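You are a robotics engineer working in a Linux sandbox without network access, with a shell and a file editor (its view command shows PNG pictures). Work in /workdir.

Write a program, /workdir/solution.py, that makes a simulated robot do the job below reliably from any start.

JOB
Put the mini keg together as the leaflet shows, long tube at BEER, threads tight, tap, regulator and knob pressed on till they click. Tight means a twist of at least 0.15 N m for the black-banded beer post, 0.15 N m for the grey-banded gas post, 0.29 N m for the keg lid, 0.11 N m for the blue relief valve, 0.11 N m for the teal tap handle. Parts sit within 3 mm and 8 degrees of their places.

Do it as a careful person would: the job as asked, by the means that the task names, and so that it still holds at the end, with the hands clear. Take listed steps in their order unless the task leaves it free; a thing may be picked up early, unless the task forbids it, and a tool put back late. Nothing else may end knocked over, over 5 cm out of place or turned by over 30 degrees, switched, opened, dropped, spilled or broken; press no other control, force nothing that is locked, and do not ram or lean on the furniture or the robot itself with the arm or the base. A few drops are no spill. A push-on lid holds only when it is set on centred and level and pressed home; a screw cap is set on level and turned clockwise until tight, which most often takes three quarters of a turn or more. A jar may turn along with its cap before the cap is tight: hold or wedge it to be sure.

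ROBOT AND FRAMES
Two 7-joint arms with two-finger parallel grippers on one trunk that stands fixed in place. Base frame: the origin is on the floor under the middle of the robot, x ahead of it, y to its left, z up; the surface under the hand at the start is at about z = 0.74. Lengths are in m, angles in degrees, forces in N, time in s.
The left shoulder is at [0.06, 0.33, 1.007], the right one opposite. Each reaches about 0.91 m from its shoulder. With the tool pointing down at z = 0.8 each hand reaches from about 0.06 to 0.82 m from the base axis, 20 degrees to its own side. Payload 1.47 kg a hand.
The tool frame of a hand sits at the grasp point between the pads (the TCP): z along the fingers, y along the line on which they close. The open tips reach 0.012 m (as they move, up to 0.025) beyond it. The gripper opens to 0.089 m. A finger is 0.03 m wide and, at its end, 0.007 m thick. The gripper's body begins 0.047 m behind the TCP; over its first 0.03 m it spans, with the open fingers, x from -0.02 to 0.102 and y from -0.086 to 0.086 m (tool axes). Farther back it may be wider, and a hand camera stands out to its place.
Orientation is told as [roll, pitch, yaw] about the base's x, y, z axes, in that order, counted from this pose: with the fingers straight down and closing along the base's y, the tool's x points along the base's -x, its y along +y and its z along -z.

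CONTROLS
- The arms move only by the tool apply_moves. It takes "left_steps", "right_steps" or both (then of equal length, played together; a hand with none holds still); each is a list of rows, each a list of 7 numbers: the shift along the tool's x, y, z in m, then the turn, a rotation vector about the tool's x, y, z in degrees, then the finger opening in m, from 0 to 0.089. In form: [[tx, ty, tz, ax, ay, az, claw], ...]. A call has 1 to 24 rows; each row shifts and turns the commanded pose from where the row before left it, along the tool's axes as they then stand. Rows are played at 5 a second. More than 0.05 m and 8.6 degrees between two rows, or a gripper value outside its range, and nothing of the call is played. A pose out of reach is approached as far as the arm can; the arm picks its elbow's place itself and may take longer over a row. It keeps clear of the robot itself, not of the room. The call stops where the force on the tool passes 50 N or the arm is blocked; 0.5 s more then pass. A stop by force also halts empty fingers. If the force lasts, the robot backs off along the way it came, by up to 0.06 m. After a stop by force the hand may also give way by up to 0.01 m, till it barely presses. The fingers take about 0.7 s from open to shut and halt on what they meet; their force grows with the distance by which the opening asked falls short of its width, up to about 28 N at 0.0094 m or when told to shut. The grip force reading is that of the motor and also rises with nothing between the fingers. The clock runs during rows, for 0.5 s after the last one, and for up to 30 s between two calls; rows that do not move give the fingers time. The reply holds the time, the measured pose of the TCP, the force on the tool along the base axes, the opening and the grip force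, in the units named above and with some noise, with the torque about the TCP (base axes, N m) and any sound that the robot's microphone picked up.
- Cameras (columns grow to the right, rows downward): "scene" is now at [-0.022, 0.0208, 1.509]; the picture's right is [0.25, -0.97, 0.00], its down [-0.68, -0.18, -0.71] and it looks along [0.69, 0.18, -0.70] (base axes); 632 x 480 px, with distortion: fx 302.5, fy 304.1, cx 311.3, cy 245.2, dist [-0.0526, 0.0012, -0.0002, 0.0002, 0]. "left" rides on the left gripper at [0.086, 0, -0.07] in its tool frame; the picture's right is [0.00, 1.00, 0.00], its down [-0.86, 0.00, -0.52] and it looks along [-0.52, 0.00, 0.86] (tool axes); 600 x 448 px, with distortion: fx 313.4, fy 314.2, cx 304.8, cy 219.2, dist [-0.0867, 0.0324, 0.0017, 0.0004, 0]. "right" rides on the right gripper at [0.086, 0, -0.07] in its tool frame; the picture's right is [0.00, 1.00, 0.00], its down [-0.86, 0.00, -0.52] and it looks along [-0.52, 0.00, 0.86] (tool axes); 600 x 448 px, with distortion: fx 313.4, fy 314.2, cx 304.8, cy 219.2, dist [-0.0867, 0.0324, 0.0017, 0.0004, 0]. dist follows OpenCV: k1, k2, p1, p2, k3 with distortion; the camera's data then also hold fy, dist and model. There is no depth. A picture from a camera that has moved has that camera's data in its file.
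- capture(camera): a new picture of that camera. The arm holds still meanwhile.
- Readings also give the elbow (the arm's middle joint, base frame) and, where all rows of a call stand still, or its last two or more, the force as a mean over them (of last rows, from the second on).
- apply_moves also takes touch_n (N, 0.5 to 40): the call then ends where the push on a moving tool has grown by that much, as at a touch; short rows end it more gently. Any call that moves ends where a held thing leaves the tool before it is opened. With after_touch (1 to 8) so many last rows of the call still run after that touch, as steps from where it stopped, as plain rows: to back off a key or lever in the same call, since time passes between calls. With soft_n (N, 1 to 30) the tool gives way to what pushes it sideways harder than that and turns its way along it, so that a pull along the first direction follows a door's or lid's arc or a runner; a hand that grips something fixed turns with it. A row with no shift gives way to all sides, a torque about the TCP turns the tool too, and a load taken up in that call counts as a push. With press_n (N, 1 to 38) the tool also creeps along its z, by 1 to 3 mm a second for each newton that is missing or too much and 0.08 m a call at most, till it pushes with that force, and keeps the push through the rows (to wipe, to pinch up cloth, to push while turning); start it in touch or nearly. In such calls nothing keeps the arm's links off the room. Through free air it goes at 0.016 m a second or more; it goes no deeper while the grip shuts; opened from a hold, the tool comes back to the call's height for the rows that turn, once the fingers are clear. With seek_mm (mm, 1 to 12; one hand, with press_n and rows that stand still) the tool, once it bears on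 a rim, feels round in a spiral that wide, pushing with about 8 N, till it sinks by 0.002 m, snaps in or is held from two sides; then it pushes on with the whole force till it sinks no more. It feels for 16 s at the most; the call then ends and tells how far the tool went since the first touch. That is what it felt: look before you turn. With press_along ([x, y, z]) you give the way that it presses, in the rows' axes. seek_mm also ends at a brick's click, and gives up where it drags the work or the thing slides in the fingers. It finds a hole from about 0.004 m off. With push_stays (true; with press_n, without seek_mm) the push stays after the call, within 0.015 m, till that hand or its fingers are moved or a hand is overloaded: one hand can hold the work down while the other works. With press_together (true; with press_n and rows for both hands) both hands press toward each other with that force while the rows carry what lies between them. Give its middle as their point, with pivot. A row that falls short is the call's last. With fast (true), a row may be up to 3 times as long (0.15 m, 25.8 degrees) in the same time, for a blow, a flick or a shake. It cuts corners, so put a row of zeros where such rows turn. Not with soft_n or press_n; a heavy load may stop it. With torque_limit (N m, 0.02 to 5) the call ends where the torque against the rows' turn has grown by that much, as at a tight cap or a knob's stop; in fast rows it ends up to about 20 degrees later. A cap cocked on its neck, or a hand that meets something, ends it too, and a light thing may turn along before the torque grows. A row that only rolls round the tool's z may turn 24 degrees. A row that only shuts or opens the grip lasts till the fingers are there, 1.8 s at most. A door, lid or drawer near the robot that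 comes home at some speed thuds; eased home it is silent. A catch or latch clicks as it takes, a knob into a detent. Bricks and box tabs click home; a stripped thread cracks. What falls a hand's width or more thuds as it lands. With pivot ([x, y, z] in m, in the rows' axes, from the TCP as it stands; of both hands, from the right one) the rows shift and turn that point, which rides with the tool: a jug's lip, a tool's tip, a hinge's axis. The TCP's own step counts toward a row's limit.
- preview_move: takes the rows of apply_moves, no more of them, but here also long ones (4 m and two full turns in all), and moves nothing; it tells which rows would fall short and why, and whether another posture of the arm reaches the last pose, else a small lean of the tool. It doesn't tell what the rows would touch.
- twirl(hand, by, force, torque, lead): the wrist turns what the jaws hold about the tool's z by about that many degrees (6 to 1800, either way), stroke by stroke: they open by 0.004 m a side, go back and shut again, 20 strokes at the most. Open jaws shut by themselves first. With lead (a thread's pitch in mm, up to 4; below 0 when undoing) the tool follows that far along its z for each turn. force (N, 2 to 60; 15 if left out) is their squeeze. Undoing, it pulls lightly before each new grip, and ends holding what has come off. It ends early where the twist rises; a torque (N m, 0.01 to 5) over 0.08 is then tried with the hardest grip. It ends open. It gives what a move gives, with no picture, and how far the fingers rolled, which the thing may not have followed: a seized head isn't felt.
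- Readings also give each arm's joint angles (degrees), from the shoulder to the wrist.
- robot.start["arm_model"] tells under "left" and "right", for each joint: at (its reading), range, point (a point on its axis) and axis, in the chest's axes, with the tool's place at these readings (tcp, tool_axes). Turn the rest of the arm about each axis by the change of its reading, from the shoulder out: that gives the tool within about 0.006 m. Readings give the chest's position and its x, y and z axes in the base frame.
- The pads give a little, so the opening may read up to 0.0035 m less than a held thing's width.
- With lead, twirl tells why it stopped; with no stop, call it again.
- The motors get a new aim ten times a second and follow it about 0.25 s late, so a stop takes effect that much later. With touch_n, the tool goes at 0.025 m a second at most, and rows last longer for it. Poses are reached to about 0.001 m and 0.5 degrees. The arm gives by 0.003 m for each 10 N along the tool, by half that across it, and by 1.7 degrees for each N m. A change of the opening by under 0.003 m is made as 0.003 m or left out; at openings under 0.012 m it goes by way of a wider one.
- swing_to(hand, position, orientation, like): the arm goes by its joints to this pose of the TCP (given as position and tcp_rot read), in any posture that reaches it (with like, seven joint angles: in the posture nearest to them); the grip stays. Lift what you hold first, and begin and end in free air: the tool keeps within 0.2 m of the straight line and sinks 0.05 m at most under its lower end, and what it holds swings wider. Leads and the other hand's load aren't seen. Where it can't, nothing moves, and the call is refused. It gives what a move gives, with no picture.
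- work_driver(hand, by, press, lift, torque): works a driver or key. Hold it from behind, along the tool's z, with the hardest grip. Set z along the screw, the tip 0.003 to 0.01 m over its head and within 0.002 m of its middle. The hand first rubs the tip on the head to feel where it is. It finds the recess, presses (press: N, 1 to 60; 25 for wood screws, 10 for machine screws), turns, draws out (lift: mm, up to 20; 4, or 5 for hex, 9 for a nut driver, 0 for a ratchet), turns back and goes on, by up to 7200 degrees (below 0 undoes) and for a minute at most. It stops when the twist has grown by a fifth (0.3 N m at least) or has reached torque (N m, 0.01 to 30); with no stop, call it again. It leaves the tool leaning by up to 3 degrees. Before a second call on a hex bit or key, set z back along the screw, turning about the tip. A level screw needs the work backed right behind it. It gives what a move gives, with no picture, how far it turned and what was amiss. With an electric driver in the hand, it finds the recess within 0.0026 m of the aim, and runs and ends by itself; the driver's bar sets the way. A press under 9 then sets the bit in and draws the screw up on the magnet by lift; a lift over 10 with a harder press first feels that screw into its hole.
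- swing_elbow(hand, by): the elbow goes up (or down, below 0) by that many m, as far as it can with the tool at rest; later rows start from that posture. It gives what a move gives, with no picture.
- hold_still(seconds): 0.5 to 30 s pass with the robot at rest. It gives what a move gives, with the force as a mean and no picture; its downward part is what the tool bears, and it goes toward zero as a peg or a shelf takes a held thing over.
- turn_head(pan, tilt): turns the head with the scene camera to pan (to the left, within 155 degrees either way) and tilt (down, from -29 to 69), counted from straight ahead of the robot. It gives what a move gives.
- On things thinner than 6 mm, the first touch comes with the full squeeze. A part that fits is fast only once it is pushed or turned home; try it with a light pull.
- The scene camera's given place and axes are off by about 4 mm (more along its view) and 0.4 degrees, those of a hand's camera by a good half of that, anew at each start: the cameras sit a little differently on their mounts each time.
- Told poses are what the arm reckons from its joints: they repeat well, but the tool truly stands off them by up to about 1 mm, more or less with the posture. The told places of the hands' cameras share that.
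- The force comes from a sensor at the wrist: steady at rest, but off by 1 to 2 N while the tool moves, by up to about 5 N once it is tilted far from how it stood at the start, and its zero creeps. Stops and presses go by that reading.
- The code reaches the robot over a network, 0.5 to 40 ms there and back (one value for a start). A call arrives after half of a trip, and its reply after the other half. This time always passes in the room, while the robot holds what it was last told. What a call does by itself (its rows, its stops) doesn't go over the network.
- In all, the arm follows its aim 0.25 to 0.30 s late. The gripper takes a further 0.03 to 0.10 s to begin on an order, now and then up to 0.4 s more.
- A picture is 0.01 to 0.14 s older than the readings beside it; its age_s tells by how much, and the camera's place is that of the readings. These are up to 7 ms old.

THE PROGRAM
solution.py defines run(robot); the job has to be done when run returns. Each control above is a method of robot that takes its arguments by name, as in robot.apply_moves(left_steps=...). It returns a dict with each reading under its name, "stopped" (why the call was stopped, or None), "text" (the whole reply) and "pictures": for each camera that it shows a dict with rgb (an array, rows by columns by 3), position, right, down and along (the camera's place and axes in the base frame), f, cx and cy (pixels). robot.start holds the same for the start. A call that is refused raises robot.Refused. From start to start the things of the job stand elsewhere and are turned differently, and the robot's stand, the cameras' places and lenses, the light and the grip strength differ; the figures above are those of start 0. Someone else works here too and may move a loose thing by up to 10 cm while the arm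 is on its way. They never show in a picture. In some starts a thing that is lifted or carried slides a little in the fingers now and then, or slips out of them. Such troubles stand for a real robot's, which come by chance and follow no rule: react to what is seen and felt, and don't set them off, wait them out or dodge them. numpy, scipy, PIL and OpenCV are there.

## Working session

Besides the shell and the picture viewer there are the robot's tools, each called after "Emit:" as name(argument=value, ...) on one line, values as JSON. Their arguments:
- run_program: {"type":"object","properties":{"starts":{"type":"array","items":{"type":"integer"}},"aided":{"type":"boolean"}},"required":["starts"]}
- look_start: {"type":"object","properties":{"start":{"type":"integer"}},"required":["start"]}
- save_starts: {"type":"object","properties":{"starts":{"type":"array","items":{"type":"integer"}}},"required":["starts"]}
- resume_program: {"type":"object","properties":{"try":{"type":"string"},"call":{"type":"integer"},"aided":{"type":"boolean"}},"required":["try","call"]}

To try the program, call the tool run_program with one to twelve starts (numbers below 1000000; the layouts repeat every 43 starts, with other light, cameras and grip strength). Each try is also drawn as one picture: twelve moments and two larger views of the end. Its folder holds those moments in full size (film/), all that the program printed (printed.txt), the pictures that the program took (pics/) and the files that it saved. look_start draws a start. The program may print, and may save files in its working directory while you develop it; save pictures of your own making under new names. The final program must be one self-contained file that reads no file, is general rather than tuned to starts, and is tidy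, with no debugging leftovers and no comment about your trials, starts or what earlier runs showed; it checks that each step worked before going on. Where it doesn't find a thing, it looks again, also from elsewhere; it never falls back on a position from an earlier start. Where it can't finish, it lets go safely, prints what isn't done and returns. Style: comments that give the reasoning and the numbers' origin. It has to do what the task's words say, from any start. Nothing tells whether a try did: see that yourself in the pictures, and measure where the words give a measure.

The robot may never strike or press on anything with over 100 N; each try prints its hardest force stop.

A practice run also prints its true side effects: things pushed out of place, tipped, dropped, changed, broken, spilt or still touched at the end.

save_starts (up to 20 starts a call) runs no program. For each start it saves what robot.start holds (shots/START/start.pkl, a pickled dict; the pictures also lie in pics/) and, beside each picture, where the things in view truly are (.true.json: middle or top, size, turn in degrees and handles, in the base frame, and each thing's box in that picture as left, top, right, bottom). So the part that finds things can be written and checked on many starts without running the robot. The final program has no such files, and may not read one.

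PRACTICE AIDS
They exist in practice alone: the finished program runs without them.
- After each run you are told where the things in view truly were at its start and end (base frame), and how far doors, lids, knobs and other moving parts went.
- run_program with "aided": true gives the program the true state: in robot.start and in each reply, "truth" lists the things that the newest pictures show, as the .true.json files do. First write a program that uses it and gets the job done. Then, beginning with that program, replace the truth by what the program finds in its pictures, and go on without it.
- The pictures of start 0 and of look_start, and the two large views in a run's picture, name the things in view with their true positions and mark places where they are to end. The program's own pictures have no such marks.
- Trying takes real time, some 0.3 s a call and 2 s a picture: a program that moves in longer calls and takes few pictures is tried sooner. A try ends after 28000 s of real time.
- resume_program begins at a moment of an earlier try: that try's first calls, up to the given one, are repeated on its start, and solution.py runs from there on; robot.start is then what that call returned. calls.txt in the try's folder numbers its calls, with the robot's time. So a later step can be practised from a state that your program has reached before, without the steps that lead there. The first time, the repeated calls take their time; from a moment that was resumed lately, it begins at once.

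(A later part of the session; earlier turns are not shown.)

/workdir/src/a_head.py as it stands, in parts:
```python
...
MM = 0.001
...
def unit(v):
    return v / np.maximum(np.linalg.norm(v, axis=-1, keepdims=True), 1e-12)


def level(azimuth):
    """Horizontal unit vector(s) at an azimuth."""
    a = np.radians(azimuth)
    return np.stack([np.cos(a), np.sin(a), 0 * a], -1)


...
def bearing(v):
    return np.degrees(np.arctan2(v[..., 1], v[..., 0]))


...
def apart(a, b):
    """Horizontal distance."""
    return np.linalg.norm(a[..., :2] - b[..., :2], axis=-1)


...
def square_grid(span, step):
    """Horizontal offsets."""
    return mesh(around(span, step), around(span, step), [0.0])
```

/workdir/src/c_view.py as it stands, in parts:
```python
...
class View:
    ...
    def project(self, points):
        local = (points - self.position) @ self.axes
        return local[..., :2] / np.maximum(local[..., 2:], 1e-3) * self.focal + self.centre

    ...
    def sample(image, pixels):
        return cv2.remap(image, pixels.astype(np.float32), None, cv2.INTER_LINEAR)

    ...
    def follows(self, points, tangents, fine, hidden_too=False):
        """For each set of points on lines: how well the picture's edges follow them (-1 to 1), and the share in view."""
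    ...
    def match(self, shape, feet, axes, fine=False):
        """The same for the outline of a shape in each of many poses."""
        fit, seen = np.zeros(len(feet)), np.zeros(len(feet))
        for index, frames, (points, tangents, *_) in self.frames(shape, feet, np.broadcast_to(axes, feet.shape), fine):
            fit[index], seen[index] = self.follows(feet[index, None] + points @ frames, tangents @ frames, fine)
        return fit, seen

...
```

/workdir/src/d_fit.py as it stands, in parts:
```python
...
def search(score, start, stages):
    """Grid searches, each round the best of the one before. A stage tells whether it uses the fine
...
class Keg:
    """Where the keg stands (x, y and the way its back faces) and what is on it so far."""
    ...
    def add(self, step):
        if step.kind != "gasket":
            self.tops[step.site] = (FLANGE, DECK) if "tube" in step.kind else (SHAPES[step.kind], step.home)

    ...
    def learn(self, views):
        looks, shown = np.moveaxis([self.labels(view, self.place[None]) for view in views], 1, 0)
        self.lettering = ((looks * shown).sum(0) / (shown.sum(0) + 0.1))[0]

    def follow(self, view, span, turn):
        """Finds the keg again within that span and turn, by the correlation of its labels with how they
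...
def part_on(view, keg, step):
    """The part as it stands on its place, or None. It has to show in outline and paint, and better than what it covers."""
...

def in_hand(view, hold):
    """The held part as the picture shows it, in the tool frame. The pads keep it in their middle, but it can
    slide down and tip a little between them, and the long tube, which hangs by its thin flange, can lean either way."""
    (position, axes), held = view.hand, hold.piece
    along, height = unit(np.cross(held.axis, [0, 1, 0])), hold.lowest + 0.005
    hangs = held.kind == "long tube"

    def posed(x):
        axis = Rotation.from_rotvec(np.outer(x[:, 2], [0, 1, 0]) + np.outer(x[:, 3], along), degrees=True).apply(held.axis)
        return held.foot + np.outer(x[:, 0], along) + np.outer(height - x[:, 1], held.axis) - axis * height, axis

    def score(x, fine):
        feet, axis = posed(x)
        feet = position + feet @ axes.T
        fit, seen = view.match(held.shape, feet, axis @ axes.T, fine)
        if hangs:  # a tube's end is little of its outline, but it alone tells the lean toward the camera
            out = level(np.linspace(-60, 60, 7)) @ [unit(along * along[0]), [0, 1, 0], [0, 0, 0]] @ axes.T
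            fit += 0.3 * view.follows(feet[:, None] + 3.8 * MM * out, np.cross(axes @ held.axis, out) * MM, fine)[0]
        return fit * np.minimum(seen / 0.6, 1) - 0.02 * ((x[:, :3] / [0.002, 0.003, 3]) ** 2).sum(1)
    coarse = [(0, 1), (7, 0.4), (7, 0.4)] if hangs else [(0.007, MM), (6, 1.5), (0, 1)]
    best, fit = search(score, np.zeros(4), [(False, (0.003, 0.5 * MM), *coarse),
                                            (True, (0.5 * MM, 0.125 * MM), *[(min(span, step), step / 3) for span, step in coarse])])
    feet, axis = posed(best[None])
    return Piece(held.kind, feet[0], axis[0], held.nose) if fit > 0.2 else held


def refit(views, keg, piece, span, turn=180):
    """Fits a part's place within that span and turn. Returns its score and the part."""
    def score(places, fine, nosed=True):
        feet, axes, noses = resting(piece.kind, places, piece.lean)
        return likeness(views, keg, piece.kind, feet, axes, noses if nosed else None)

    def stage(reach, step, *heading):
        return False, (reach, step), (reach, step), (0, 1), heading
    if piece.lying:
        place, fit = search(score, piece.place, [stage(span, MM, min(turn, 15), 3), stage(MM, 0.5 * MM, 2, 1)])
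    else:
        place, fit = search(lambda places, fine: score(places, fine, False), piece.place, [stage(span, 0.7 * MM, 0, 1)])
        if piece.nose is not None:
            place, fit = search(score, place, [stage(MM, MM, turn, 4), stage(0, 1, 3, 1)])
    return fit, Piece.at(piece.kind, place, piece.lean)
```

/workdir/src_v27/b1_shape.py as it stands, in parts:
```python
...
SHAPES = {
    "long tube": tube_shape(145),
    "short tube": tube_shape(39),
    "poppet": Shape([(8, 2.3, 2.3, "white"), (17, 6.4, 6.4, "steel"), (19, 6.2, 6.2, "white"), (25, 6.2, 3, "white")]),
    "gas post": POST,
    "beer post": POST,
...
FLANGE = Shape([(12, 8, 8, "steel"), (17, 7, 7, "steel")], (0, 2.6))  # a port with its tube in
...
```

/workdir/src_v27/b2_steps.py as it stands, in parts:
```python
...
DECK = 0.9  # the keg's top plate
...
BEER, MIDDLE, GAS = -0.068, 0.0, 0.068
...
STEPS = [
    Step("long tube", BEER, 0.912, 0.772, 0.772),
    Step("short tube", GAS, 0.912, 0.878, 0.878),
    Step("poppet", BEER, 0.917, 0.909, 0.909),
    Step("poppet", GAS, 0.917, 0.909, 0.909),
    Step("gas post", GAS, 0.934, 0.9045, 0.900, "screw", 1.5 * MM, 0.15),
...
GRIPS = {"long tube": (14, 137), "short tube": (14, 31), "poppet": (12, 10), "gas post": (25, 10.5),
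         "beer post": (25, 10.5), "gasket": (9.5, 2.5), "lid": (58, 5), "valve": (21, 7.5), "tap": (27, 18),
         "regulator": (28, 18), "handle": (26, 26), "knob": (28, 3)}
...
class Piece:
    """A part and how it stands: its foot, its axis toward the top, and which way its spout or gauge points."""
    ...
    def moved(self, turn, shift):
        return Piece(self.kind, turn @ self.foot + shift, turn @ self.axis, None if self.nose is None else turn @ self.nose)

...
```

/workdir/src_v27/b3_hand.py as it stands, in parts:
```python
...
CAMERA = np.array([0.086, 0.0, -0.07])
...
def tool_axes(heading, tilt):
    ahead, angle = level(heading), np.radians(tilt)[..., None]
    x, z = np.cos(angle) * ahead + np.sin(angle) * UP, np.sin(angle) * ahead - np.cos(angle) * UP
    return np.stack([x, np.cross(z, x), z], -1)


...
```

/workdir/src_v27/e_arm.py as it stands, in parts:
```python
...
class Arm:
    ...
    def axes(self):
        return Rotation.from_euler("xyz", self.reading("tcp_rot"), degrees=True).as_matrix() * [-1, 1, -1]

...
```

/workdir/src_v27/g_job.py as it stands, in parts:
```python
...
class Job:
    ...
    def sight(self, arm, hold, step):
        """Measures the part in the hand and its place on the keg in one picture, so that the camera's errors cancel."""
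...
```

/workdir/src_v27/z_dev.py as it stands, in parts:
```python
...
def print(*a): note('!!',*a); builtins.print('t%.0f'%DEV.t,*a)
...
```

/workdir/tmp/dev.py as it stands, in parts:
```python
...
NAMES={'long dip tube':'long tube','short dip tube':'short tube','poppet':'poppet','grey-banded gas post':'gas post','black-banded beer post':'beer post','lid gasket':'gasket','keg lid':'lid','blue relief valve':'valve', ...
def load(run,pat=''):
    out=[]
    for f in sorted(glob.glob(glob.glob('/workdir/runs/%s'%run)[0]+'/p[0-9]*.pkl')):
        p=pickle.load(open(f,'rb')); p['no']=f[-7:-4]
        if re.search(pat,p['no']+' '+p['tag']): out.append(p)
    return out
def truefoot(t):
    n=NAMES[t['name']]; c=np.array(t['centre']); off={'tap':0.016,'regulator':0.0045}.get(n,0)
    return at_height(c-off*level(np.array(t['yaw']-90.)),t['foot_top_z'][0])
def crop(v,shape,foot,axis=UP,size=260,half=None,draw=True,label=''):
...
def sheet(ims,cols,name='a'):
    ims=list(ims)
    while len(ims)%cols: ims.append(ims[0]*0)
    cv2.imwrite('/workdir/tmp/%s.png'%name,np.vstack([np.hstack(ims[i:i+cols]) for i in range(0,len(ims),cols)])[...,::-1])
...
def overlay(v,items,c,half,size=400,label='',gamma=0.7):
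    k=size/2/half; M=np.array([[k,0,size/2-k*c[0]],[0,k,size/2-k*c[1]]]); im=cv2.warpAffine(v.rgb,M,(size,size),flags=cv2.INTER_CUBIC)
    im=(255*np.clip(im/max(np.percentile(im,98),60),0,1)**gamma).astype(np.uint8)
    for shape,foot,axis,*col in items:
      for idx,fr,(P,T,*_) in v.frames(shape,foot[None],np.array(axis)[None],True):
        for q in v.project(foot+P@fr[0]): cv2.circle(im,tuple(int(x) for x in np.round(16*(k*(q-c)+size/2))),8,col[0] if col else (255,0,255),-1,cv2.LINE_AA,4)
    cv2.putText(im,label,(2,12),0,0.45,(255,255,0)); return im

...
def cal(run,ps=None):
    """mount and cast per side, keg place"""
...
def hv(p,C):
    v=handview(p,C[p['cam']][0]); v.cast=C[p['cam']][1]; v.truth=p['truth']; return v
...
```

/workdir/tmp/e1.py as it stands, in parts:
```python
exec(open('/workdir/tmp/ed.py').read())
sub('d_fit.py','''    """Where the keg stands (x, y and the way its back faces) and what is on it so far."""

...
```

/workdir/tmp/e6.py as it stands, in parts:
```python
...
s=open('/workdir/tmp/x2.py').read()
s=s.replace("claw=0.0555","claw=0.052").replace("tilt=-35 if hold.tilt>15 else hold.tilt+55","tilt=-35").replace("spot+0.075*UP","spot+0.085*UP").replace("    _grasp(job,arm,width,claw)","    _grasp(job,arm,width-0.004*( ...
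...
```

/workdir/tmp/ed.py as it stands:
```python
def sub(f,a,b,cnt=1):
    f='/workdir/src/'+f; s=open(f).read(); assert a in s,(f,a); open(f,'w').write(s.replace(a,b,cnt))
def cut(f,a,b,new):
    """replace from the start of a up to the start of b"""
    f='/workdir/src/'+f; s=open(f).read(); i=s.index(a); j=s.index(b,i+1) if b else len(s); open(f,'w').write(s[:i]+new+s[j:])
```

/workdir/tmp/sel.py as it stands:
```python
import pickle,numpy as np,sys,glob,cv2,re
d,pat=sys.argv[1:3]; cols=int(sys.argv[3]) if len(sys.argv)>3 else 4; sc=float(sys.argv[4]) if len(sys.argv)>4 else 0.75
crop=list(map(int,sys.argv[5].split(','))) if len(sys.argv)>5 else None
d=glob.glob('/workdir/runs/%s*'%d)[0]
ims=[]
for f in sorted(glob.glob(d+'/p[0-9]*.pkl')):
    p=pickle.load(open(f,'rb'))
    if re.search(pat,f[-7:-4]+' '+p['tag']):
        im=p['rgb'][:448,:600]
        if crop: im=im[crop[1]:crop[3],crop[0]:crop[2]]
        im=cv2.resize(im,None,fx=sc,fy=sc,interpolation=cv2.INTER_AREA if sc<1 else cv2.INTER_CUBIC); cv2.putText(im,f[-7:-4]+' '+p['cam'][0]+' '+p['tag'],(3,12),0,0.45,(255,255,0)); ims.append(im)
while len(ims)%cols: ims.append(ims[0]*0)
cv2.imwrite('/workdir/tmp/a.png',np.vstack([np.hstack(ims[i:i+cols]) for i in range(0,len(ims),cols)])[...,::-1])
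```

```bash
cd /workdir; cat > tmp/e2.py <<'EOF'
exec(open('/workdir/tmp/ed.py').read())
cut('d_fit.py','def in_hand(view, hold):','def refit(','''def in_hand(view, hold):
    """The held part as the picture shows it, in the tool frame. The pads keep it in their middle, but it can tip
    between them, and a tube, which hangs by its thin flange, can lean either way. The picture tells how far the part
    is off across the line of sight. The first millimetre of that is the grip's own error; more means that it slid down."""
    (position, axes), held = view.hand, hold.piece
    along, height = unit(np.cross(held.axis, [0, 1, 0])), hold.lowest + 0.005
    hangs = "tube" in held.kind
    across = along if hangs else unit(np.cross([0, 1, 0], held.middle - CAMERA))

    def posed(x):
        axis = Rotation.from_rotvec(np.outer(x[:, 1], [0, 1, 0]) + np.outer(x[:, 2], along), degrees=True).apply(held.axis)
        return held.foot + np.outer(x[:, 0], across) + (held.axis - axis) * height, axis

    def score(x, fine):
        feet, axis = posed(x)
        feet = position + feet @ axes.T
        fit, seen = view.match(held.shape, feet, axis @ axes.T, fine)
        if hangs:  # a tube's end is little of its outline, but it alone tells the lean toward the camera
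            out = level(np.linspace(-60, 60, 7)) @ [unit(along * along[0]), [0, 1, 0], [0, 0, 0]] @ axes.T
            fit += 0.3 * view.follows(feet[:, None] + 3.8 * MM * out, np.cross(axes @ held.axis, out) * MM, fine)[0]
        return fit * np.minimum(seen / 0.6, 1) - 0.02 * (abs(x[:, 0]) / 0.002 + np.hypot(x[:, 1], x[:, 2]) / 2)
    coarse = [(0.003, 0.5 * MM), (8, 0.4), (8, 0.4)] if hangs else [(0.006, 0.5 * MM), (12, 1.5), (0, 1)]
    best, fit = search(score, np.zeros(3), [(False, *coarse), (True, *[(min(span, step), step / 3) for span, step in coarse])])
    (foot,), (axis,) = posed(best[None])
    if not hangs:
        sideways, downward = along @ across, -held.axis @ across
        slide = max(best[0] - sideways * MM, 0) * max(downward, 0) / (downward ** 2 + 0.05)
        foot += along * (best[0] - slide * downward) * sideways / (sideways ** 2 + 0.1) - held.axis * slide - across * best[0]
    view.fit = fit
    return Piece(held.kind, foot, axis, held.nose) if fit > 0.2 else held


''')
EOF
python3 tmp/e2.py; cat > tmp/t47.py <<'EOF'
exec(open('/workdir/tmp/dev.py').read())
rows=[]
for run in sum((runs(a) for a in sys.argv[1:]),[]):
    C=cal(run); last=None
    for p in load(run,'sight '):
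        if not p.get('held'): continue
        v=hv(p,C); kind,foot,axis,nose=(list(p['held'])+[None])[:4]; pos,R=v.hand
        class H: pass
        h=H(); h.piece=Piece(kind,foot,axis,nose); h.lowest=p.get('lowest') or GRIPS[kind][1]*MM
        r=in_hand(v,h); w=r.moved(R,pos); w0=h.piece.moved(R,pos)
        tt=[t for t in p['truth'] or [] if NAMES.get(t['name'])==kind and np.linalg.norm(np.array(t['centre'])-w.middle)<0.04]
        if not tt: continue
        A=tool_axes(bearing(R[:,1])+90,0.).T; m=truefoot(tt[0]); m[2]=tt[0]['centre'][2]
        f=lambda w:(A@(m-w.middle)*[1000,1000,-1000]).round(1)
        rows.append((kind,run,p['no'],'t%.0f'%np.degrees(np.arctan2(axis[0],-axis[2])),'prior',f(w0),'new',f(w),'lean %.1f %.1f true %d'%(np.degrees(np.cross(axis,r.axis)[1]),np.degrees(r.axis[1]),tt[0]['tilt']),'fit %.2f'%v.fit))
for r in sorted(rows,key=lambda r:r[0]): print(*r)
EOF
python3 tmp/t47.py '027*'
```

```text
beer post 027_start13 076 t-5 prior [ 0.3 -0.6  0.5] new [ 0.8 -0.6  0.5] lean 0.0 0.0 true 0 fit 0.45
beer post 027_start2 094 t25 prior [-0.2  0.1 -0.5] new [ 0.4  0.1 -0.5] lean 0.0 0.0 true 0 fit 0.51
beer post 027_start5 082 t5 prior [ 0.7  0.4 -0.3] new [ 0.4  0.4 -0.3] lean 0.0 0.0 true 0 fit 0.36
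gas post 027_start13 071 t0 prior [ 0.3 -0.1 -0.1] new [ 0.4 -0.1 -0.1] lean 0.0 0.0 true 0 fit 0.40
gas post 027_start13 073 t0 prior [ 0.8 -0.3  0.4] new [ 0.8 -0.3  0.4] lean 0.0 0.0 true 0 fit 0.42
gas post 027_start2 075 t0 prior [ 2.3 -0.1  0.3] new [ 1.4 -0.1  0.5] lean 0.0 0.0 true 1 fit 0.38
gas post 027_start5 061 t-0 prior [0.9 0.6 0.4] new [1.1 0.6 0.4] lean 0.0 0.0 true 0 fit 0.41
gas post 027_start5 063 t-0 prior [2.6 0.  0.5] new [2.1 0.  0.5] lean 0.5 0.0 true 0 fit 0.35
gasket 027_start13 080 t-0 prior [-0.2  0.   1.1] new [0.6 0.  1.1] lean 0.0 0.0 true 0 fit 0.58
gasket 027_start2 098 t-0 prior [ 0.1 -0.6  0.8] new [ 0.8 -0.6  0.8] lean 0.0 0.0 true 1 fit 0.48
gasket 027_start5 086 t0 prior [ 0.1 -0.2  0.6] new [ 0.7 -0.2  0.6] lean 0.0 0.0 true 1 fit 0.48
handle 027_start13 097 t-30 prior [ 1.4  0.5 -0.2] new [ 2.2  0.5 -0.2] lean 0.0 0.0 true 0 fit 0.61
handle 027_start2 140 t-0 prior [1.6 0.3 0. ] new [ 1.1  0.3 -0. ] lean 2.0 0.0 true 0 fit 0.49
knob 027_start13 101 t10 prior [ 1.3 -0.8  0.5] new [ 0.9 -0.8  0.5] lean 3.0 0.0 true 1 fit 0.56
knob 027_start2 145 t15 prior [ 1.2 -0.  -0.6] new [ 0.5 -0.  -0.6] lean 2.5 0.0 true 0 fit 0.50
lid 027_start13 084 t20 prior [ 0.6 -1.  -1.1] new [-0.3 -1.  -1.1] lean 0.0 0.0 true 3 fit 0.47
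lid 027_start2 101 t-5 prior [ 0.4 -0.1 -0.3] new [ 0.4 -0.1 -0.3] lean -0.5 0.0 true 0 fit 0.52
long tube 027_start13 017 t10 prior [-0.2  0.3  0.2] new [-0.1 -1.3  0.2] lean -0.4 -1.3 true 1 fit 0.55
long tube 027_start19 017 t20 prior [ 1.1  1.2 -0.7] new [ 0.4 -0.6 -0.7] lean -0.3 -1.5 true 1 fit 0.47
long tube 027_start2 017 t25 prior [-0.   0.5  0.2] new [ 0.3 -0.3  0.2] lean -0.3 -0.7 true 0 fit 0.61
long tube 027_start5 017 t15 prior [ 0.4  0.6 -0. ] new [ 0.2 -0.2 -0. ] lean -0.1 -0.7 true 1 fit 0.68
poppet 027_start13 055 t-0 prior [0.7 0.3 0.1] new [0.9 0.3 0.1] lean 1.0 0.0 true 0 fit 0.26
poppet 027_start13 058 t-10 prior [0.3 0.4 0.1] new [0.7 0.4 0.1] lean 0.0 0.0 true 0 fit 0.41
poppet 027_start2 069 t15 prior [1.9 0.1 0.5] new [2.4 0.1 0.5] lean -4.5 0.0 true 0 fit 0.27
poppet 027_start2 072 t5 prior [1.8 0.7 0.1] new [1.8 0.7 0.1] lean -1.5 0.0 true 0 fit 0.29
poppet 027_start5 055 t5 prior [ 1.6  0.  -0.4] new [ 0.8  0.  -0.1] lean -1.0 0.0 true 0 fit 0.29
poppet 027_start5 058 t0 prior [ 0.1 -0.3 -0.5] new [ 0.1 -0.3 -0.5] lean -0.5 0.0 true 0 fit 0.29
regulator 027_start13 094 t10 prior [-0.5 -0.4  0.3] new [-0.4 -0.4  0.3] lean -0.5 0.0 true 0 fit 0.53
regulator 027_start2 121 t10 prior [-0.6 -0.2 -0. ] new [ 0.4 -0.2 -0. ] lean 0.0 0.0 true 0 fit 0.55
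short tube 027_start13 036 t-10 prior [ 0.4 -0.1  0.6] new [ 0.8 -0.1  0.6] lean -0.8 0.0 true 1 fit 0.48
short tube 027_start2 036 t-20 prior [-0.5 -0.   0.6] new [ 1.8 -0.2  0.6] lean 0.0 -0.7 true 1 fit 0.75
short tube 027_start2 047 t15 prior [0.  1.1 0.7] new [1.  0.4 0.7] lean 1.2 -2.3 true 2 fit 0.43
short tube 027_start2 049 t15 prior [ 2.8  0.6 10.8] new [ 4.7 -0.1 10.7] lean 2.4 -2.4 true 6 fit 0.34
short tube 027_start2 050 t17 prior [ 5.2  0.9 14.4] new [ 5.3 -0.1 14.2] lean 6.0 -3.6 true 9 fit 0.34
short tube 027_start5 036 t-20 prior [-1.4 -0.7 -0.1] new [ 0.8 -0.7 -0.1] lean 0.4 0.3 true 1 fit 0.88
tap 027_start13 091 t-20 prior [-0.  -0.4  0.2] new [-0.  -0.4  0.2] lean 0.0 0.0 true 0 fit 0.11
tap 027_start2 108 t0 prior [-1.   0.2  0.9] new [0.4 0.2 0.9] lean -1.0 0.0 true 0 fit 0.47
tap 027_start5 109 t-10 prior [-0.9  0.5  0.5] new [-0.6  0.5  0.5] lean -1.0 0.0 true 0 fit 0.24
tap 027_start5 111 t-9 prior [-7.3  0.9  6.2] new [-7.3  0.9  6.2] lean 0.0 0.0 true 30 fit 0.05
tap 027_start5 112 t-9 prior [-2.3  1.1  1.8] new [-2.3  1.1  1.8] lean 0.0 0.0 true 7 fit 0.20
tap 027_start5 123 t5 prior [ 0.4 -1.2 -1.2] new [ 0.2 -1.2 -1.2] lean -1.5 0.0 true 1 fit 0.47
tap 027_start5 134 t5 prior [ 0.8 -1.  -0. ] new [ 0.1 -1.  -0. ] lean -0.5 0.0 true 0 fit 0.45
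tap 027_start5 136 t7 prior [ 2.4 -0.4  2.8] new [-0.3 -0.4  3. ] lean -13.4 0.0 true 13 fit 0.22
tap 027_start5 147 t0 prior [ 1.  -0.4  0. ] new [ 0.  -0.4  0. ] lean -1.5 0.0 true 0 fit 0.47
tap 027_start5 158 t-10 prior [-1.7 -0.6 -0.9] new [-0.8 -0.6 -0.9] lean -2.5 0.0 true 0 fit 0.45
tap 027_start5 160 t-8 prior [-1.6 -1.1 -8.7] new [-1.6 -1.1 -8.7] lean 0.0 0.0 true 29 fit 0.03
tap 027_start5 161 t-8 prior [-0.3 -0.2 -0.5] new [ 0.7 -0.2 -0.5] lean 2.0 0.0 true 4 fit 0.42
valve 027_start13 088 t0 prior [ 0.1 -1.5 -0.2] new [ 0.6 -1.5 -0.2] lean 1.0 0.0 true 0 fit 0.62
valve 027_start2 105 t-0 prior [ 0.3 -0.2  0.1] new [ 0.2 -0.2  0.1] lean 0.5 0.0 true 0 fit 0.60
```

```bash
cd /workdir; for r in runs/02[347]_*; do awk -v r=${r#runs/} '/== plan/{k=$3" "$4} /sight:/{s=""} /touch_=7/{if($4=="lower"||$4=="set_on"){s=s" L"$9" "$12; if(/row/)s=s"(stop)"}} /seek_m/{s=s" SEEK"$9; sub(/.*q7=-?[0-9]+/,""); s=s substr($0,1,28)} /SET/{sub(/heading frame.*\] /,""); print k,r,s,$0}' $r/log.txt | sed 's/  */ /g'; done | grep -E '^(poppet|short)' | sort | cut -c1-170
```

```text
poppet left 023_start0 L0.9433 F-4.3,1.7,3.8 SET aim err [ 0.4 -0.2] foot z 0.9090
poppet left 023_start0 L0.9436 F-2.2,0.8,3.1 SET aim err [ 0.6 -0.3] foot z 0.9090
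poppet left 023_start14 L0.9506 F0.0,0.1,0.0(stop) SEEK0.5476 the left tool went since t SET aim err [4.5 0.5] foot z 0.9074
poppet left 023_start14 L0.9512 F-0.6,-0.1,0.6(stop) SEEK0.5512 row 1: it sank and bears ag SET aim err [ 1.2 -0.1] foot z 0.9087
poppet left 024_start11 L0.9441 F-0.4,0.4,2.1 SET True aim err [ 0.7 -0.3] foot z 0.9089
poppet left 024_start11 L0.9501 F0.4,0.1,0.4(stop) SEEK],seek_m=4.0 row 1: it sank and bears ag SET True aim err [-0.1 -0.1] foot z 0.9092
poppet left 024_start2 L0.9469 F-0.8,0.4,1.9 SET True aim err [ 0. -0.3] foot z 0.9091
poppet left 024_start2 L0.9527 F-0.5,0.1,0.1(stop) SEEK],seek_m=4.0 row 1: it sank and bears ag SET True aim err [2.7 0.3] foot z 0.9089
poppet left 024_start21 L0.9431 F-0.8,-0.2,2.1 SET True aim err [0.2 0.1] foot z 0.9088
poppet left 024_start21 L0.9439 F-1.4,0.4,2.2 SET True aim err [0.1 0.4] foot z 0.9086
poppet left 024_start26 L0.9431 F-0.7,-1.7,1.7 SET True aim err [-0.3 0.7] foot z 0.9090
poppet left 024_start26 L0.9486 F-1.4,1.3,3.0 SET True aim err [-0.1 0.9] foot z 0.9100
poppet left 024_start27 L0.9501 F-0.1,-0.5,-0.3(stop) SEEK0.5464 row 1: it sank and bears ag SET True aim err [ 4.5 -0. ] foot z 0.9084
poppet left 024_start27 L0.9510 F0.4,-0.4,0.2(stop) SEEK0.5490 row 1: it sank and bears ag SET True aim err [2.7 0.7] foot z 0.9096
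poppet left 024_start5 L0.9437 F-1.3,0.6,3.0 SET True aim err [ 0.2 -0.5] foot z 0.9090
poppet left 024_start5 L0.9440 F0.0,-0.2,1.2 SET True aim err [0.3 0.4] foot z 0.9082
poppet left 024_start6 L0.9444 F-0.2,0.8,2.6 SET True aim err [-0.4 0.5] foot z 0.9090
poppet left 024_start6 L0.9510 F0.0,0.5,0.7(stop) SEEK0.5465 row 1: it sank and bears ag SET True aim err [ 3.5 -2.6] foot z 0.9086
poppet left 024_start9 L0.9460 F-0.8,1.0,3.0 SET True aim err [ 0.3 -0.5] foot z 0.9089
poppet left 024_start9 L0.9469 F-0.5,0.7,2.1 SET True aim err [-1.6 1. ] foot z 0.9077
poppet left 027_start13 L0.9439 F0.0,0.6,3.0 SET True aim err [ 0. -0.] foot z 0.9092
poppet left 027_start13 L0.9460 F1.2,-0.4,2.5 SET True aim err [-0.4 -0. ] foot z 0.9091
poppet left 027_start2 L0.9456 F-1.7,1.7,1.0 SET True aim err [ 0.4 -0.4] foot z 0.9090
poppet left 027_start2 L0.9551 F-1.9,2.5,6.0 SEEK0.9466 row 1: it sank and bears ag SET True aim err [-3.4 5.9] foot z 0.9054
poppet left 027_start5 L0.9453 F-2.9,0.9,0.8 SET True aim err [ 1.1 -0.3] foot z 0.9080
poppet left 027_start5 L0.9507 F-0.3,0.3,0.3(stop) SEEK0.9435 row 1: it sank and bears ag SET True aim err [ 1.1 -0.5] foot z 0.9079
short tube 023_start0 L0.9395 F-3.4,0.5,1.2 SET aim err [ 0.9 -0.2] foot z 0.8818
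short tube 023_start14 L0.9409 F-0.1,-0.1,0.5(stop) SET aim err [0.2 0.4] foot z 0.8827
short tube 024_start11 L0.9428 F-1.0,2.6,3.9 SET True aim err [-0.6 -0.5] foot z 0.8829
short tube 024_start2 L0.9399 F-1.9,-2.1,0.1 SET True aim err [0.3 1.5] foot z 0.8812
short tube 024_start21 L0.9426 F-4.4,-0.1,2.5 SET True aim err [-0. 0.9] foot z 0.8830
short tube 024_start26 L0.9377 F0.9,-2.5,1.2 SET True aim err [0.5 0.6] foot z 0.8824
short tube 024_start27 L0.9405 F-2.7,0.5,0.9 SET True aim err [0.3 0.6] foot z 0.8815
short tube 024_start5 L0.9720 F-0.6,0.2,0.7(stop) SEEK0.94],seek_m=4.0 row 1: it sank and bears ag SET True aim err [2.6 0.4] foot z 0.8783
short tube 024_start6 L0.9373 F0.1,0.7,0.3 SET True aim err [0.3 0.2] foot z 0.8817
short tube 024_start9 L0.9384 F-1.2,2.5,2.0 SET True aim err [ 0. -0.3] foot z 0.8805
short tube 027_start13 L0.9697 F0.6,0.3,0.9(stop) SEEK0.9377 row 1: it sank and bears ag SET True aim err [ 1.8 -0.3] foot z 0.8795
short tube 027_start2 L0.9407 F-0.2,0.6,-0.6 SET True aim err [0.2 0.1] foot z 0.8814
short tube 027_start2 L0.9426 F-0.6,0.2,0.9(stop) SEEK0.9375 the right tool went since SET True aim err [-8.5 8.8] foot z 0.8852
short tube 027_start2 L0.9599 F-0.3,-0.1,1.1(stop) SEEK0.9503 the right tool went since SET False aim err [2.5 0.4] foot z 0.8891
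short tube 027_start2 L0.9626 F-0.6,0.2,0.8(stop) SEEK0.9425 row 1: it sank and bears ag SET False aim err [-5.6 -1.4] foot z 0.8861
short tube 027_start5 L0.9407 F0.3,-1.0,-0.1 SET True aim err [0.6 0.3] foot z 0.8820
```

```bash
cd /workdir; cat > tmp/t48.py <<'EOF'
exec(open('/workdir/tmp/dev.py').read())
ims=[]
for run in runs('027*'):
    C=cal(run); ps=load(run); k0=Keg(); k0.place=C['keg'].copy()
    k0.learn([hv(p,C) for p in ps if 'first_look' in p['tag']]); n=0
    for p in ps:
        if not re.search('view_keg (long|short|pop|gas p)',p['tag']) or p['held']: continue
        n+=1
        if n>5: break
        v=hv(p,C); k=k0; k.follow(v,0.004,3)
        for site in (GAS,BEER):
            ims.append(overlay(v,[],v.project(k.site(site,0.917)),28,150,p['no']))
    while len(ims)%10: ims.append(ims[0]*0)
sheet(ims,10)
EOF
python3 tmp/t48.py
```

```text
(no output)
```

View /workdir/tmp/a.png

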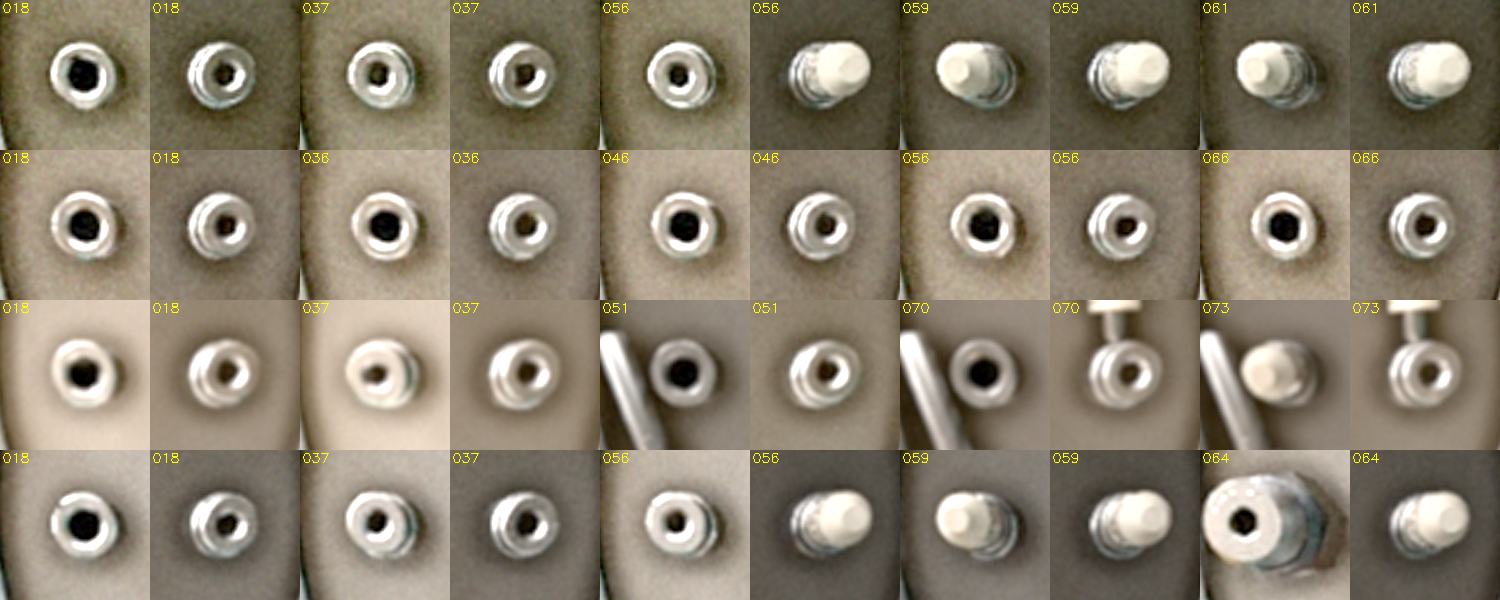

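```bash
cd /workdir; cat > tmp/t49.py <<'EOF'
exec(open('/workdir/tmp/dev.py').read())
def hole(view,top):
    disc=square_grid(0.007,0.5*MM); disc=disc[apart(disc,np.zeros(3))<0.0065]
    light=view.sample(view.light,view.project(top+disc)[None])[0]
    return np.clip((np.percentile(light,80)-light-0.7)/0.4,0,1).sum()*0.25
rows=[]
for run in sum((runs(a) for a in sys.argv[1:]),[]):
    C=cal(run); ps=load(run); k0=Keg(); k0.place=C['keg'].copy()
    k0.learn([hv(p,C) for p in ps if 'first_look' in p['tag']]); n=0
    for p in ps:
        if 'view_keg' not in p['tag'] or p['held']: continue
        v=hv(p,C); k0.follow(v,0.045,9)
        k=Keg(); k.place=k0.place
        for st in STEPS:
            on=[t for t in p['truth'] if NAMES.get(t['name'])==st.kind and apart(truefoot(t),k.site(st.site,0))<0.004 and abs(t['foot_top_z'][0]-st.home)<0.004]
            i=STEPS.index(st); cur=13-p['todo']
            prev=[s for s in STEPS[:i] if s.site==st.site]
            if (i==cur or (i>cur and (not prev or STEPS.index(prev[-1])<cur) )) and st.kind!='gasket':
                part_on(v,k,st); shape=FLANGE if 'tube' in st.kind else SHAPES[st.kind]
                top=k.site(st.site,(DECK if 'tube' in st.kind else st.home)+shape.height)
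                rows.append((st.kind.split()[-1],bool(on),*k.seen,hole(v,top),run[4:]+'/'+p['no']))
            k.add(st)
for kind in dict.fromkeys(r[0] for r in rows):
    for on in (True,False):
        R=[r for r in rows if r[0]==kind and r[1]==on]
        if R:
            a=np.array([r[2:6] for r in R]); a=np.column_stack([a,a[:,0]*a[:,1]])
            print(kind,on,len(R),'fit,col,cov,hole,prod min',a.min(0).round(2),'max',a.max(0).round(2), R[a[:,4].argmin() if on else a[:,4].argmax()][-1])
EOF
python3 tmp/t49.py '027*'
```

```text
tube True 7 fit,col,cov,hole,prod min [ 0.31  0.94  0.38 15.41  0.3 ] max [ 0.52  0.98  0.59 26.37  0.51] start2/037
tube False 13 fit,col,cov,hole,prod min [ 0.44  0.9   0.58 43.34  0.43] max [ 0.56  0.98  0.67 51.42  0.52] start19/106
poppet True 4 fit,col,cov,hole,prod min [ 0.48  0.98  0.   24.47  0.48] max [ 0.52  0.98  0.   38.42  0.51] start13/059
poppet False 17 fit,col,cov,hole,prod min [0.19 0.38 0.   9.75 0.07] max [ 0.41  0.92  0.   37.91  0.38] start2/073
post True 6 fit,col,cov,hole,prod min [ 0.31  0.74  0.27 23.17  0.29] max [ 0.44  0.98  0.37 28.24  0.37] start2/096
post False 8 fit,col,cov,hole,prod min [0.12 0.34 0.35 3.35 0.07] max [ 0.28  0.89  0.59 65.88  0.25] start5/059
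regulator True 2 fit,col,cov,hole,prod min [0.33 0.65 0.1  0.   0.26] max [0.4  0.85 0.11 0.   0.28] start13/095
regulator False 21 fit,col,cov,hole,prod min [-0.    0.52  0.35  0.   -0.  ] max [0.04 0.65 0.44 3.94 0.02] start13/081
tap True 7 fit,col,cov,hole,prod min [ 0.36  0.42  0.17 21.71  0.16] max [ 0.4   0.74  0.21 38.57  0.29] start13/092
tap False 10 fit,col,cov,hole,prod min [0.   0.11 0.42 0.   0.  ] max [0.08 0.3  0.52 0.   0.02] start5/089
lid True 2 fit,col,cov,hole,prod min [ 0.55  0.99  0.01 33.4   0.54] max [ 0.66  0.99  0.02 40.82  0.65] start2/103
lid False 3 fit,col,cov,hole,prod min [0.34 0.4  0.7  0.   0.14] max [0.45 0.7  0.73 0.   0.31] start5/089
valve True 2 fit,col,cov,hole,prod min [0.58 0.99 0.   0.   0.57] max [0.61 0.99 0.   0.   0.6 ] start2/106
handle True 3 fit,col,cov,hole,prod min [0.45 0.94 0.   0.   0.43] max [0.47 0.97 0.   0.   0.44] start2/141
handle False 3 fit,col,cov,hole,prod min [0.03 0.   0.   0.   0.  ] max [0.1  0.   0.   3.93 0.  ] start13/095
knob True 2 fit,col,cov,hole,prod min [0.6  0.89 0.   0.   0.53] max [0.62 0.98 0.   0.   0.6 ] start13/102
knob False 3 fit,col,cov,hole,prod min [0.12 0.1  0.   0.   0.01] max [0.16 0.16 0.   0.34 0.02] start13/099
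```

```bash
cd /workdir; sed -e 's/top=k.site(st.site,(DECK.*/top=k.site(st.site,st.entry)/' -e 's/^for kind in dict.*/for r in rows:\n    if r[0] in ("poppet","post","tube"): print(r[0],r[1],np.round(r[2:6],2),r[6])\nfor kind in []:/' tmp/t49.py > tmp/t49b.py; python3 tmp/t49b.py '027*' | sort | grep -v 'start19/0[4-9]' | paste - -
```

```text
poppet False [ 0.19  0.38  0.   43.51] start2/070	poppet False [ 0.26  0.59  0.   22.39] start2/051
poppet False [ 0.26  0.67  0.   20.46] start2/037	poppet False [ 0.27  0.72  0.   26.3 ] start19/036
poppet False [ 0.28  0.67  0.   20.  ] start2/070	poppet False [ 0.31  0.63  0.   26.61] start19/106
poppet False [ 0.32  0.65  0.   23.26] start13/056	poppet False [ 0.33  0.7   0.   21.14] start5/056
poppet False [ 0.35  0.64  0.   31.19] start5/037	poppet False [ 0.35  0.76  0.   21.99] start13/037
poppet False [0.41 0.92 0.   2.4 ] start2/073	poppet True [ 0.48  0.98  0.   21.97] start13/059
poppet True [ 0.5   0.98  0.   14.55] start5/056	poppet True [ 0.51  0.98  0.   11.97] start13/056
poppet True [ 0.52  0.98  0.   10.11] start5/059	post False [ 0.12  0.89  0.35 11.33] start2/073
post False [ 0.14  0.85  0.37 11.84] start2/076	post False [ 0.17  0.59  0.59 40.38] start13/061
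post False [ 0.2   0.37  0.55 26.95] start13/074	post False [ 0.21  0.34  0.59 27.97] start13/061
post False [ 0.22  0.34  0.56 29.37] start13/059	post False [ 0.26  0.88  0.55 26.55] start5/064
post False [ 0.28  0.89  0.56 23.42] start5/059	post True [ 0.31  0.94  0.34 23.85] start2/076
post True [ 0.38  0.74  0.27 26.  ] start2/096	post True [ 0.38  0.86  0.34 28.42] start13/078
post True [ 0.38  0.98  0.37 27.4 ] start5/064	post True [ 0.41  0.82  0.36 29.89] start13/074
post True [ 0.44  0.79  0.36 31.02] start5/084	tube False [ 0.44  0.98  0.58 45.63] start2/018
tube False [ 0.47  0.97  0.61 49.72] start19/036	tube False [ 0.51  0.91  0.63 48.48] start19/018
tube False [ 0.53  0.91  0.66 50.56] start2/051	tube False [ 0.53  0.93  0.65 51.46] start5/018
tube False [ 0.55  0.91  0.65 53.56] start13/018	tube False [ 0.56  0.93  0.67 52.09] start19/106
tube True [ 0.31  0.98  0.38 15.78] start2/037	tube True [ 0.44  0.98  0.51 20.88] start5/037
tube True [ 0.45  0.98  0.51 25.42] start13/037	tube True [ 0.47  0.98  0.53 36.63] start13/018
tube True [ 0.49  0.94  0.55 23.23] start2/018	tube True [ 0.51  0.98  0.57 28.58] start5/018
tube True [ 0.52  0.97  0.59 29.56] start19/018	
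```

```bash
cd /workdir; grep -h -B2 'BAD CONFIRM' runs/027_start13/log.txt | cut -c1-150; grep -h 'confirm err' runs/027_start*/log.txt | grep -v 'nose None' ; grep -h -E 'TIGHT|CAUGHT False' runs/027_start*/log.txt | paste - - - ; awk '/no plan lid/{f=1} f{print} /== plan lid/{if(f)exit}' runs/027_start13/log.txt | cut -c1-170; python3 tmp/sel.py 027_start13 'approach tap|sight tap|approach handle|sight handle' 4 0.7
```

```text
#432   pic 090 approach tap
      confirm err [ 5.  -1.2  0. ] nose 0.0 moved 2.0
!! BAD CONFIRM tap
      confirm err [ 5.  -1.2  0. ] nose 0.0 moved 2.0
      confirm err [ 0.2 -1.6  0. ] nose -1.0 moved 1.0
      confirm err [0.5 0.6 0. ] nose 1.0 moved 1.0
      confirm err [0.6 0.  0. ] nose -0.0 moved 1.0
      confirm err [-1.3 -1.3  0. ] nose 1.0 moved 2.0
      confirm err [ 0.  -1.4  0. ] nose 0.0 moved 0.0
      confirm err [-0.7 -0.7  0. ] nose 1.0 moved 0.0
      confirm err [-1.  -0.7  0. ] nose 2.0 moved 0.0
      confirm err [ 1.4 -0.7  0. ] nose -2.0 moved 0.0
      TIGHT False gas post 0.020 turned 953	      TIGHT True gas post 0.210 turned 1037	      TIGHT True beer post 0.190 turned 1065
      TIGHT False lid 0.040 turned 253	      TIGHT True lid 0.380 turned 1063	      TIGHT False valve 0.064 turned 898
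      TIGHT True valve 0.153 turned 899	      TIGHT True handle 0.129 turned 1063	      TIGHT True gas post 0.176 turned 1062
      TIGHT True beer post 0.190 turned 1064	      TIGHT True lid 0.639 turned 1093	      TIGHT True valve 0.141 turned 1128
      TIGHT True handle 0.152 turned 1063	      CAUGHT False	      TIGHT True gas post 0.218 turned 1141
      TIGHT False beer post 0.022 turned 182	      TIGHT False beer post 0.020 turned 227	      TIGHT True beer post 0.216 turned 981
!! no plan lid [ 0.157 -0.042  0.74 ]
#304 t603.9 l fly n10 fast=1.0 0.6018 0.0509 0.9669 h-89.9 t0.2 F0.4,0.2,0.0  g59.9/0 q3=11 q7=-60 
#305 t606.5 l descend n10 touch_=5.0 0.6016 0.0509 0.9310 h-89.9 t0.1 F0.3,-0.2,0.1  g59.9/0 q3=11 q7=-59 
#306 t608.0 l grasp n1  0.6000 0.0508 0.9307 h-89.9 t-0.0 F-2.2,0.4,1.7  g46.8/28 q3=11 q7=-59 
#307 t609.3 l make_room n4  0.6001 0.0508 0.9308 h-90.0 t-0.0 F-1.7,-1.2,-11.6  g46.8/28 q3=11 q7=-59 
#308 t612.3 l make_room n12  0.5611 0.0528 0.9328 h-89.5 t-0.2 F3.5,0.5,-16.4  g46.8/27 q3=12 q7=-57 
#309 t613.2 l make_room n2  0.5601 0.0520 0.9337 h-89.4 t-0.3 F3.7,2.2,-15.5  g46.8/28 q3=12 q7=-57 
#310 t614.8 l make_room n5  0.5619 0.0531 0.9326 h-89.5 t-0.0 F3.8,0.4,-9.4  g46.8/28 q3=12 q7=-58 
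#311 t616.5 l release n1  0.5622 0.0530 0.9331 h-89.6 t0.1 F0.1,-0.1,0.6  g55.7/0 q3=12 q7=-58 
#312 t617.5 l rise n2  0.5598 0.0517 0.9652 h-89.6 t-0.0 F0.4,-0.3,0.0  g55.7/0 q3=12 q7=-58 
#313 t620.0 l fly n10 fast=1.0 0.5007 0.0518 1.0348 h-0.1 t20.0 F0.2,0.1,0.1  g0.0/23 q3=13 q7=43 
#314   pic 082 view_keg lid
      keg [0.5624 0.0526 1.004 ] err [0.4 0.6] yaw -89.0
== plan lid right cost 4.6 tilt 20 width 58 pick [ 0.7589  0.0098  0.7701 45.     20.    ] place [ 0.5625  0.0536  0.9431 82.5    20.    ]
```

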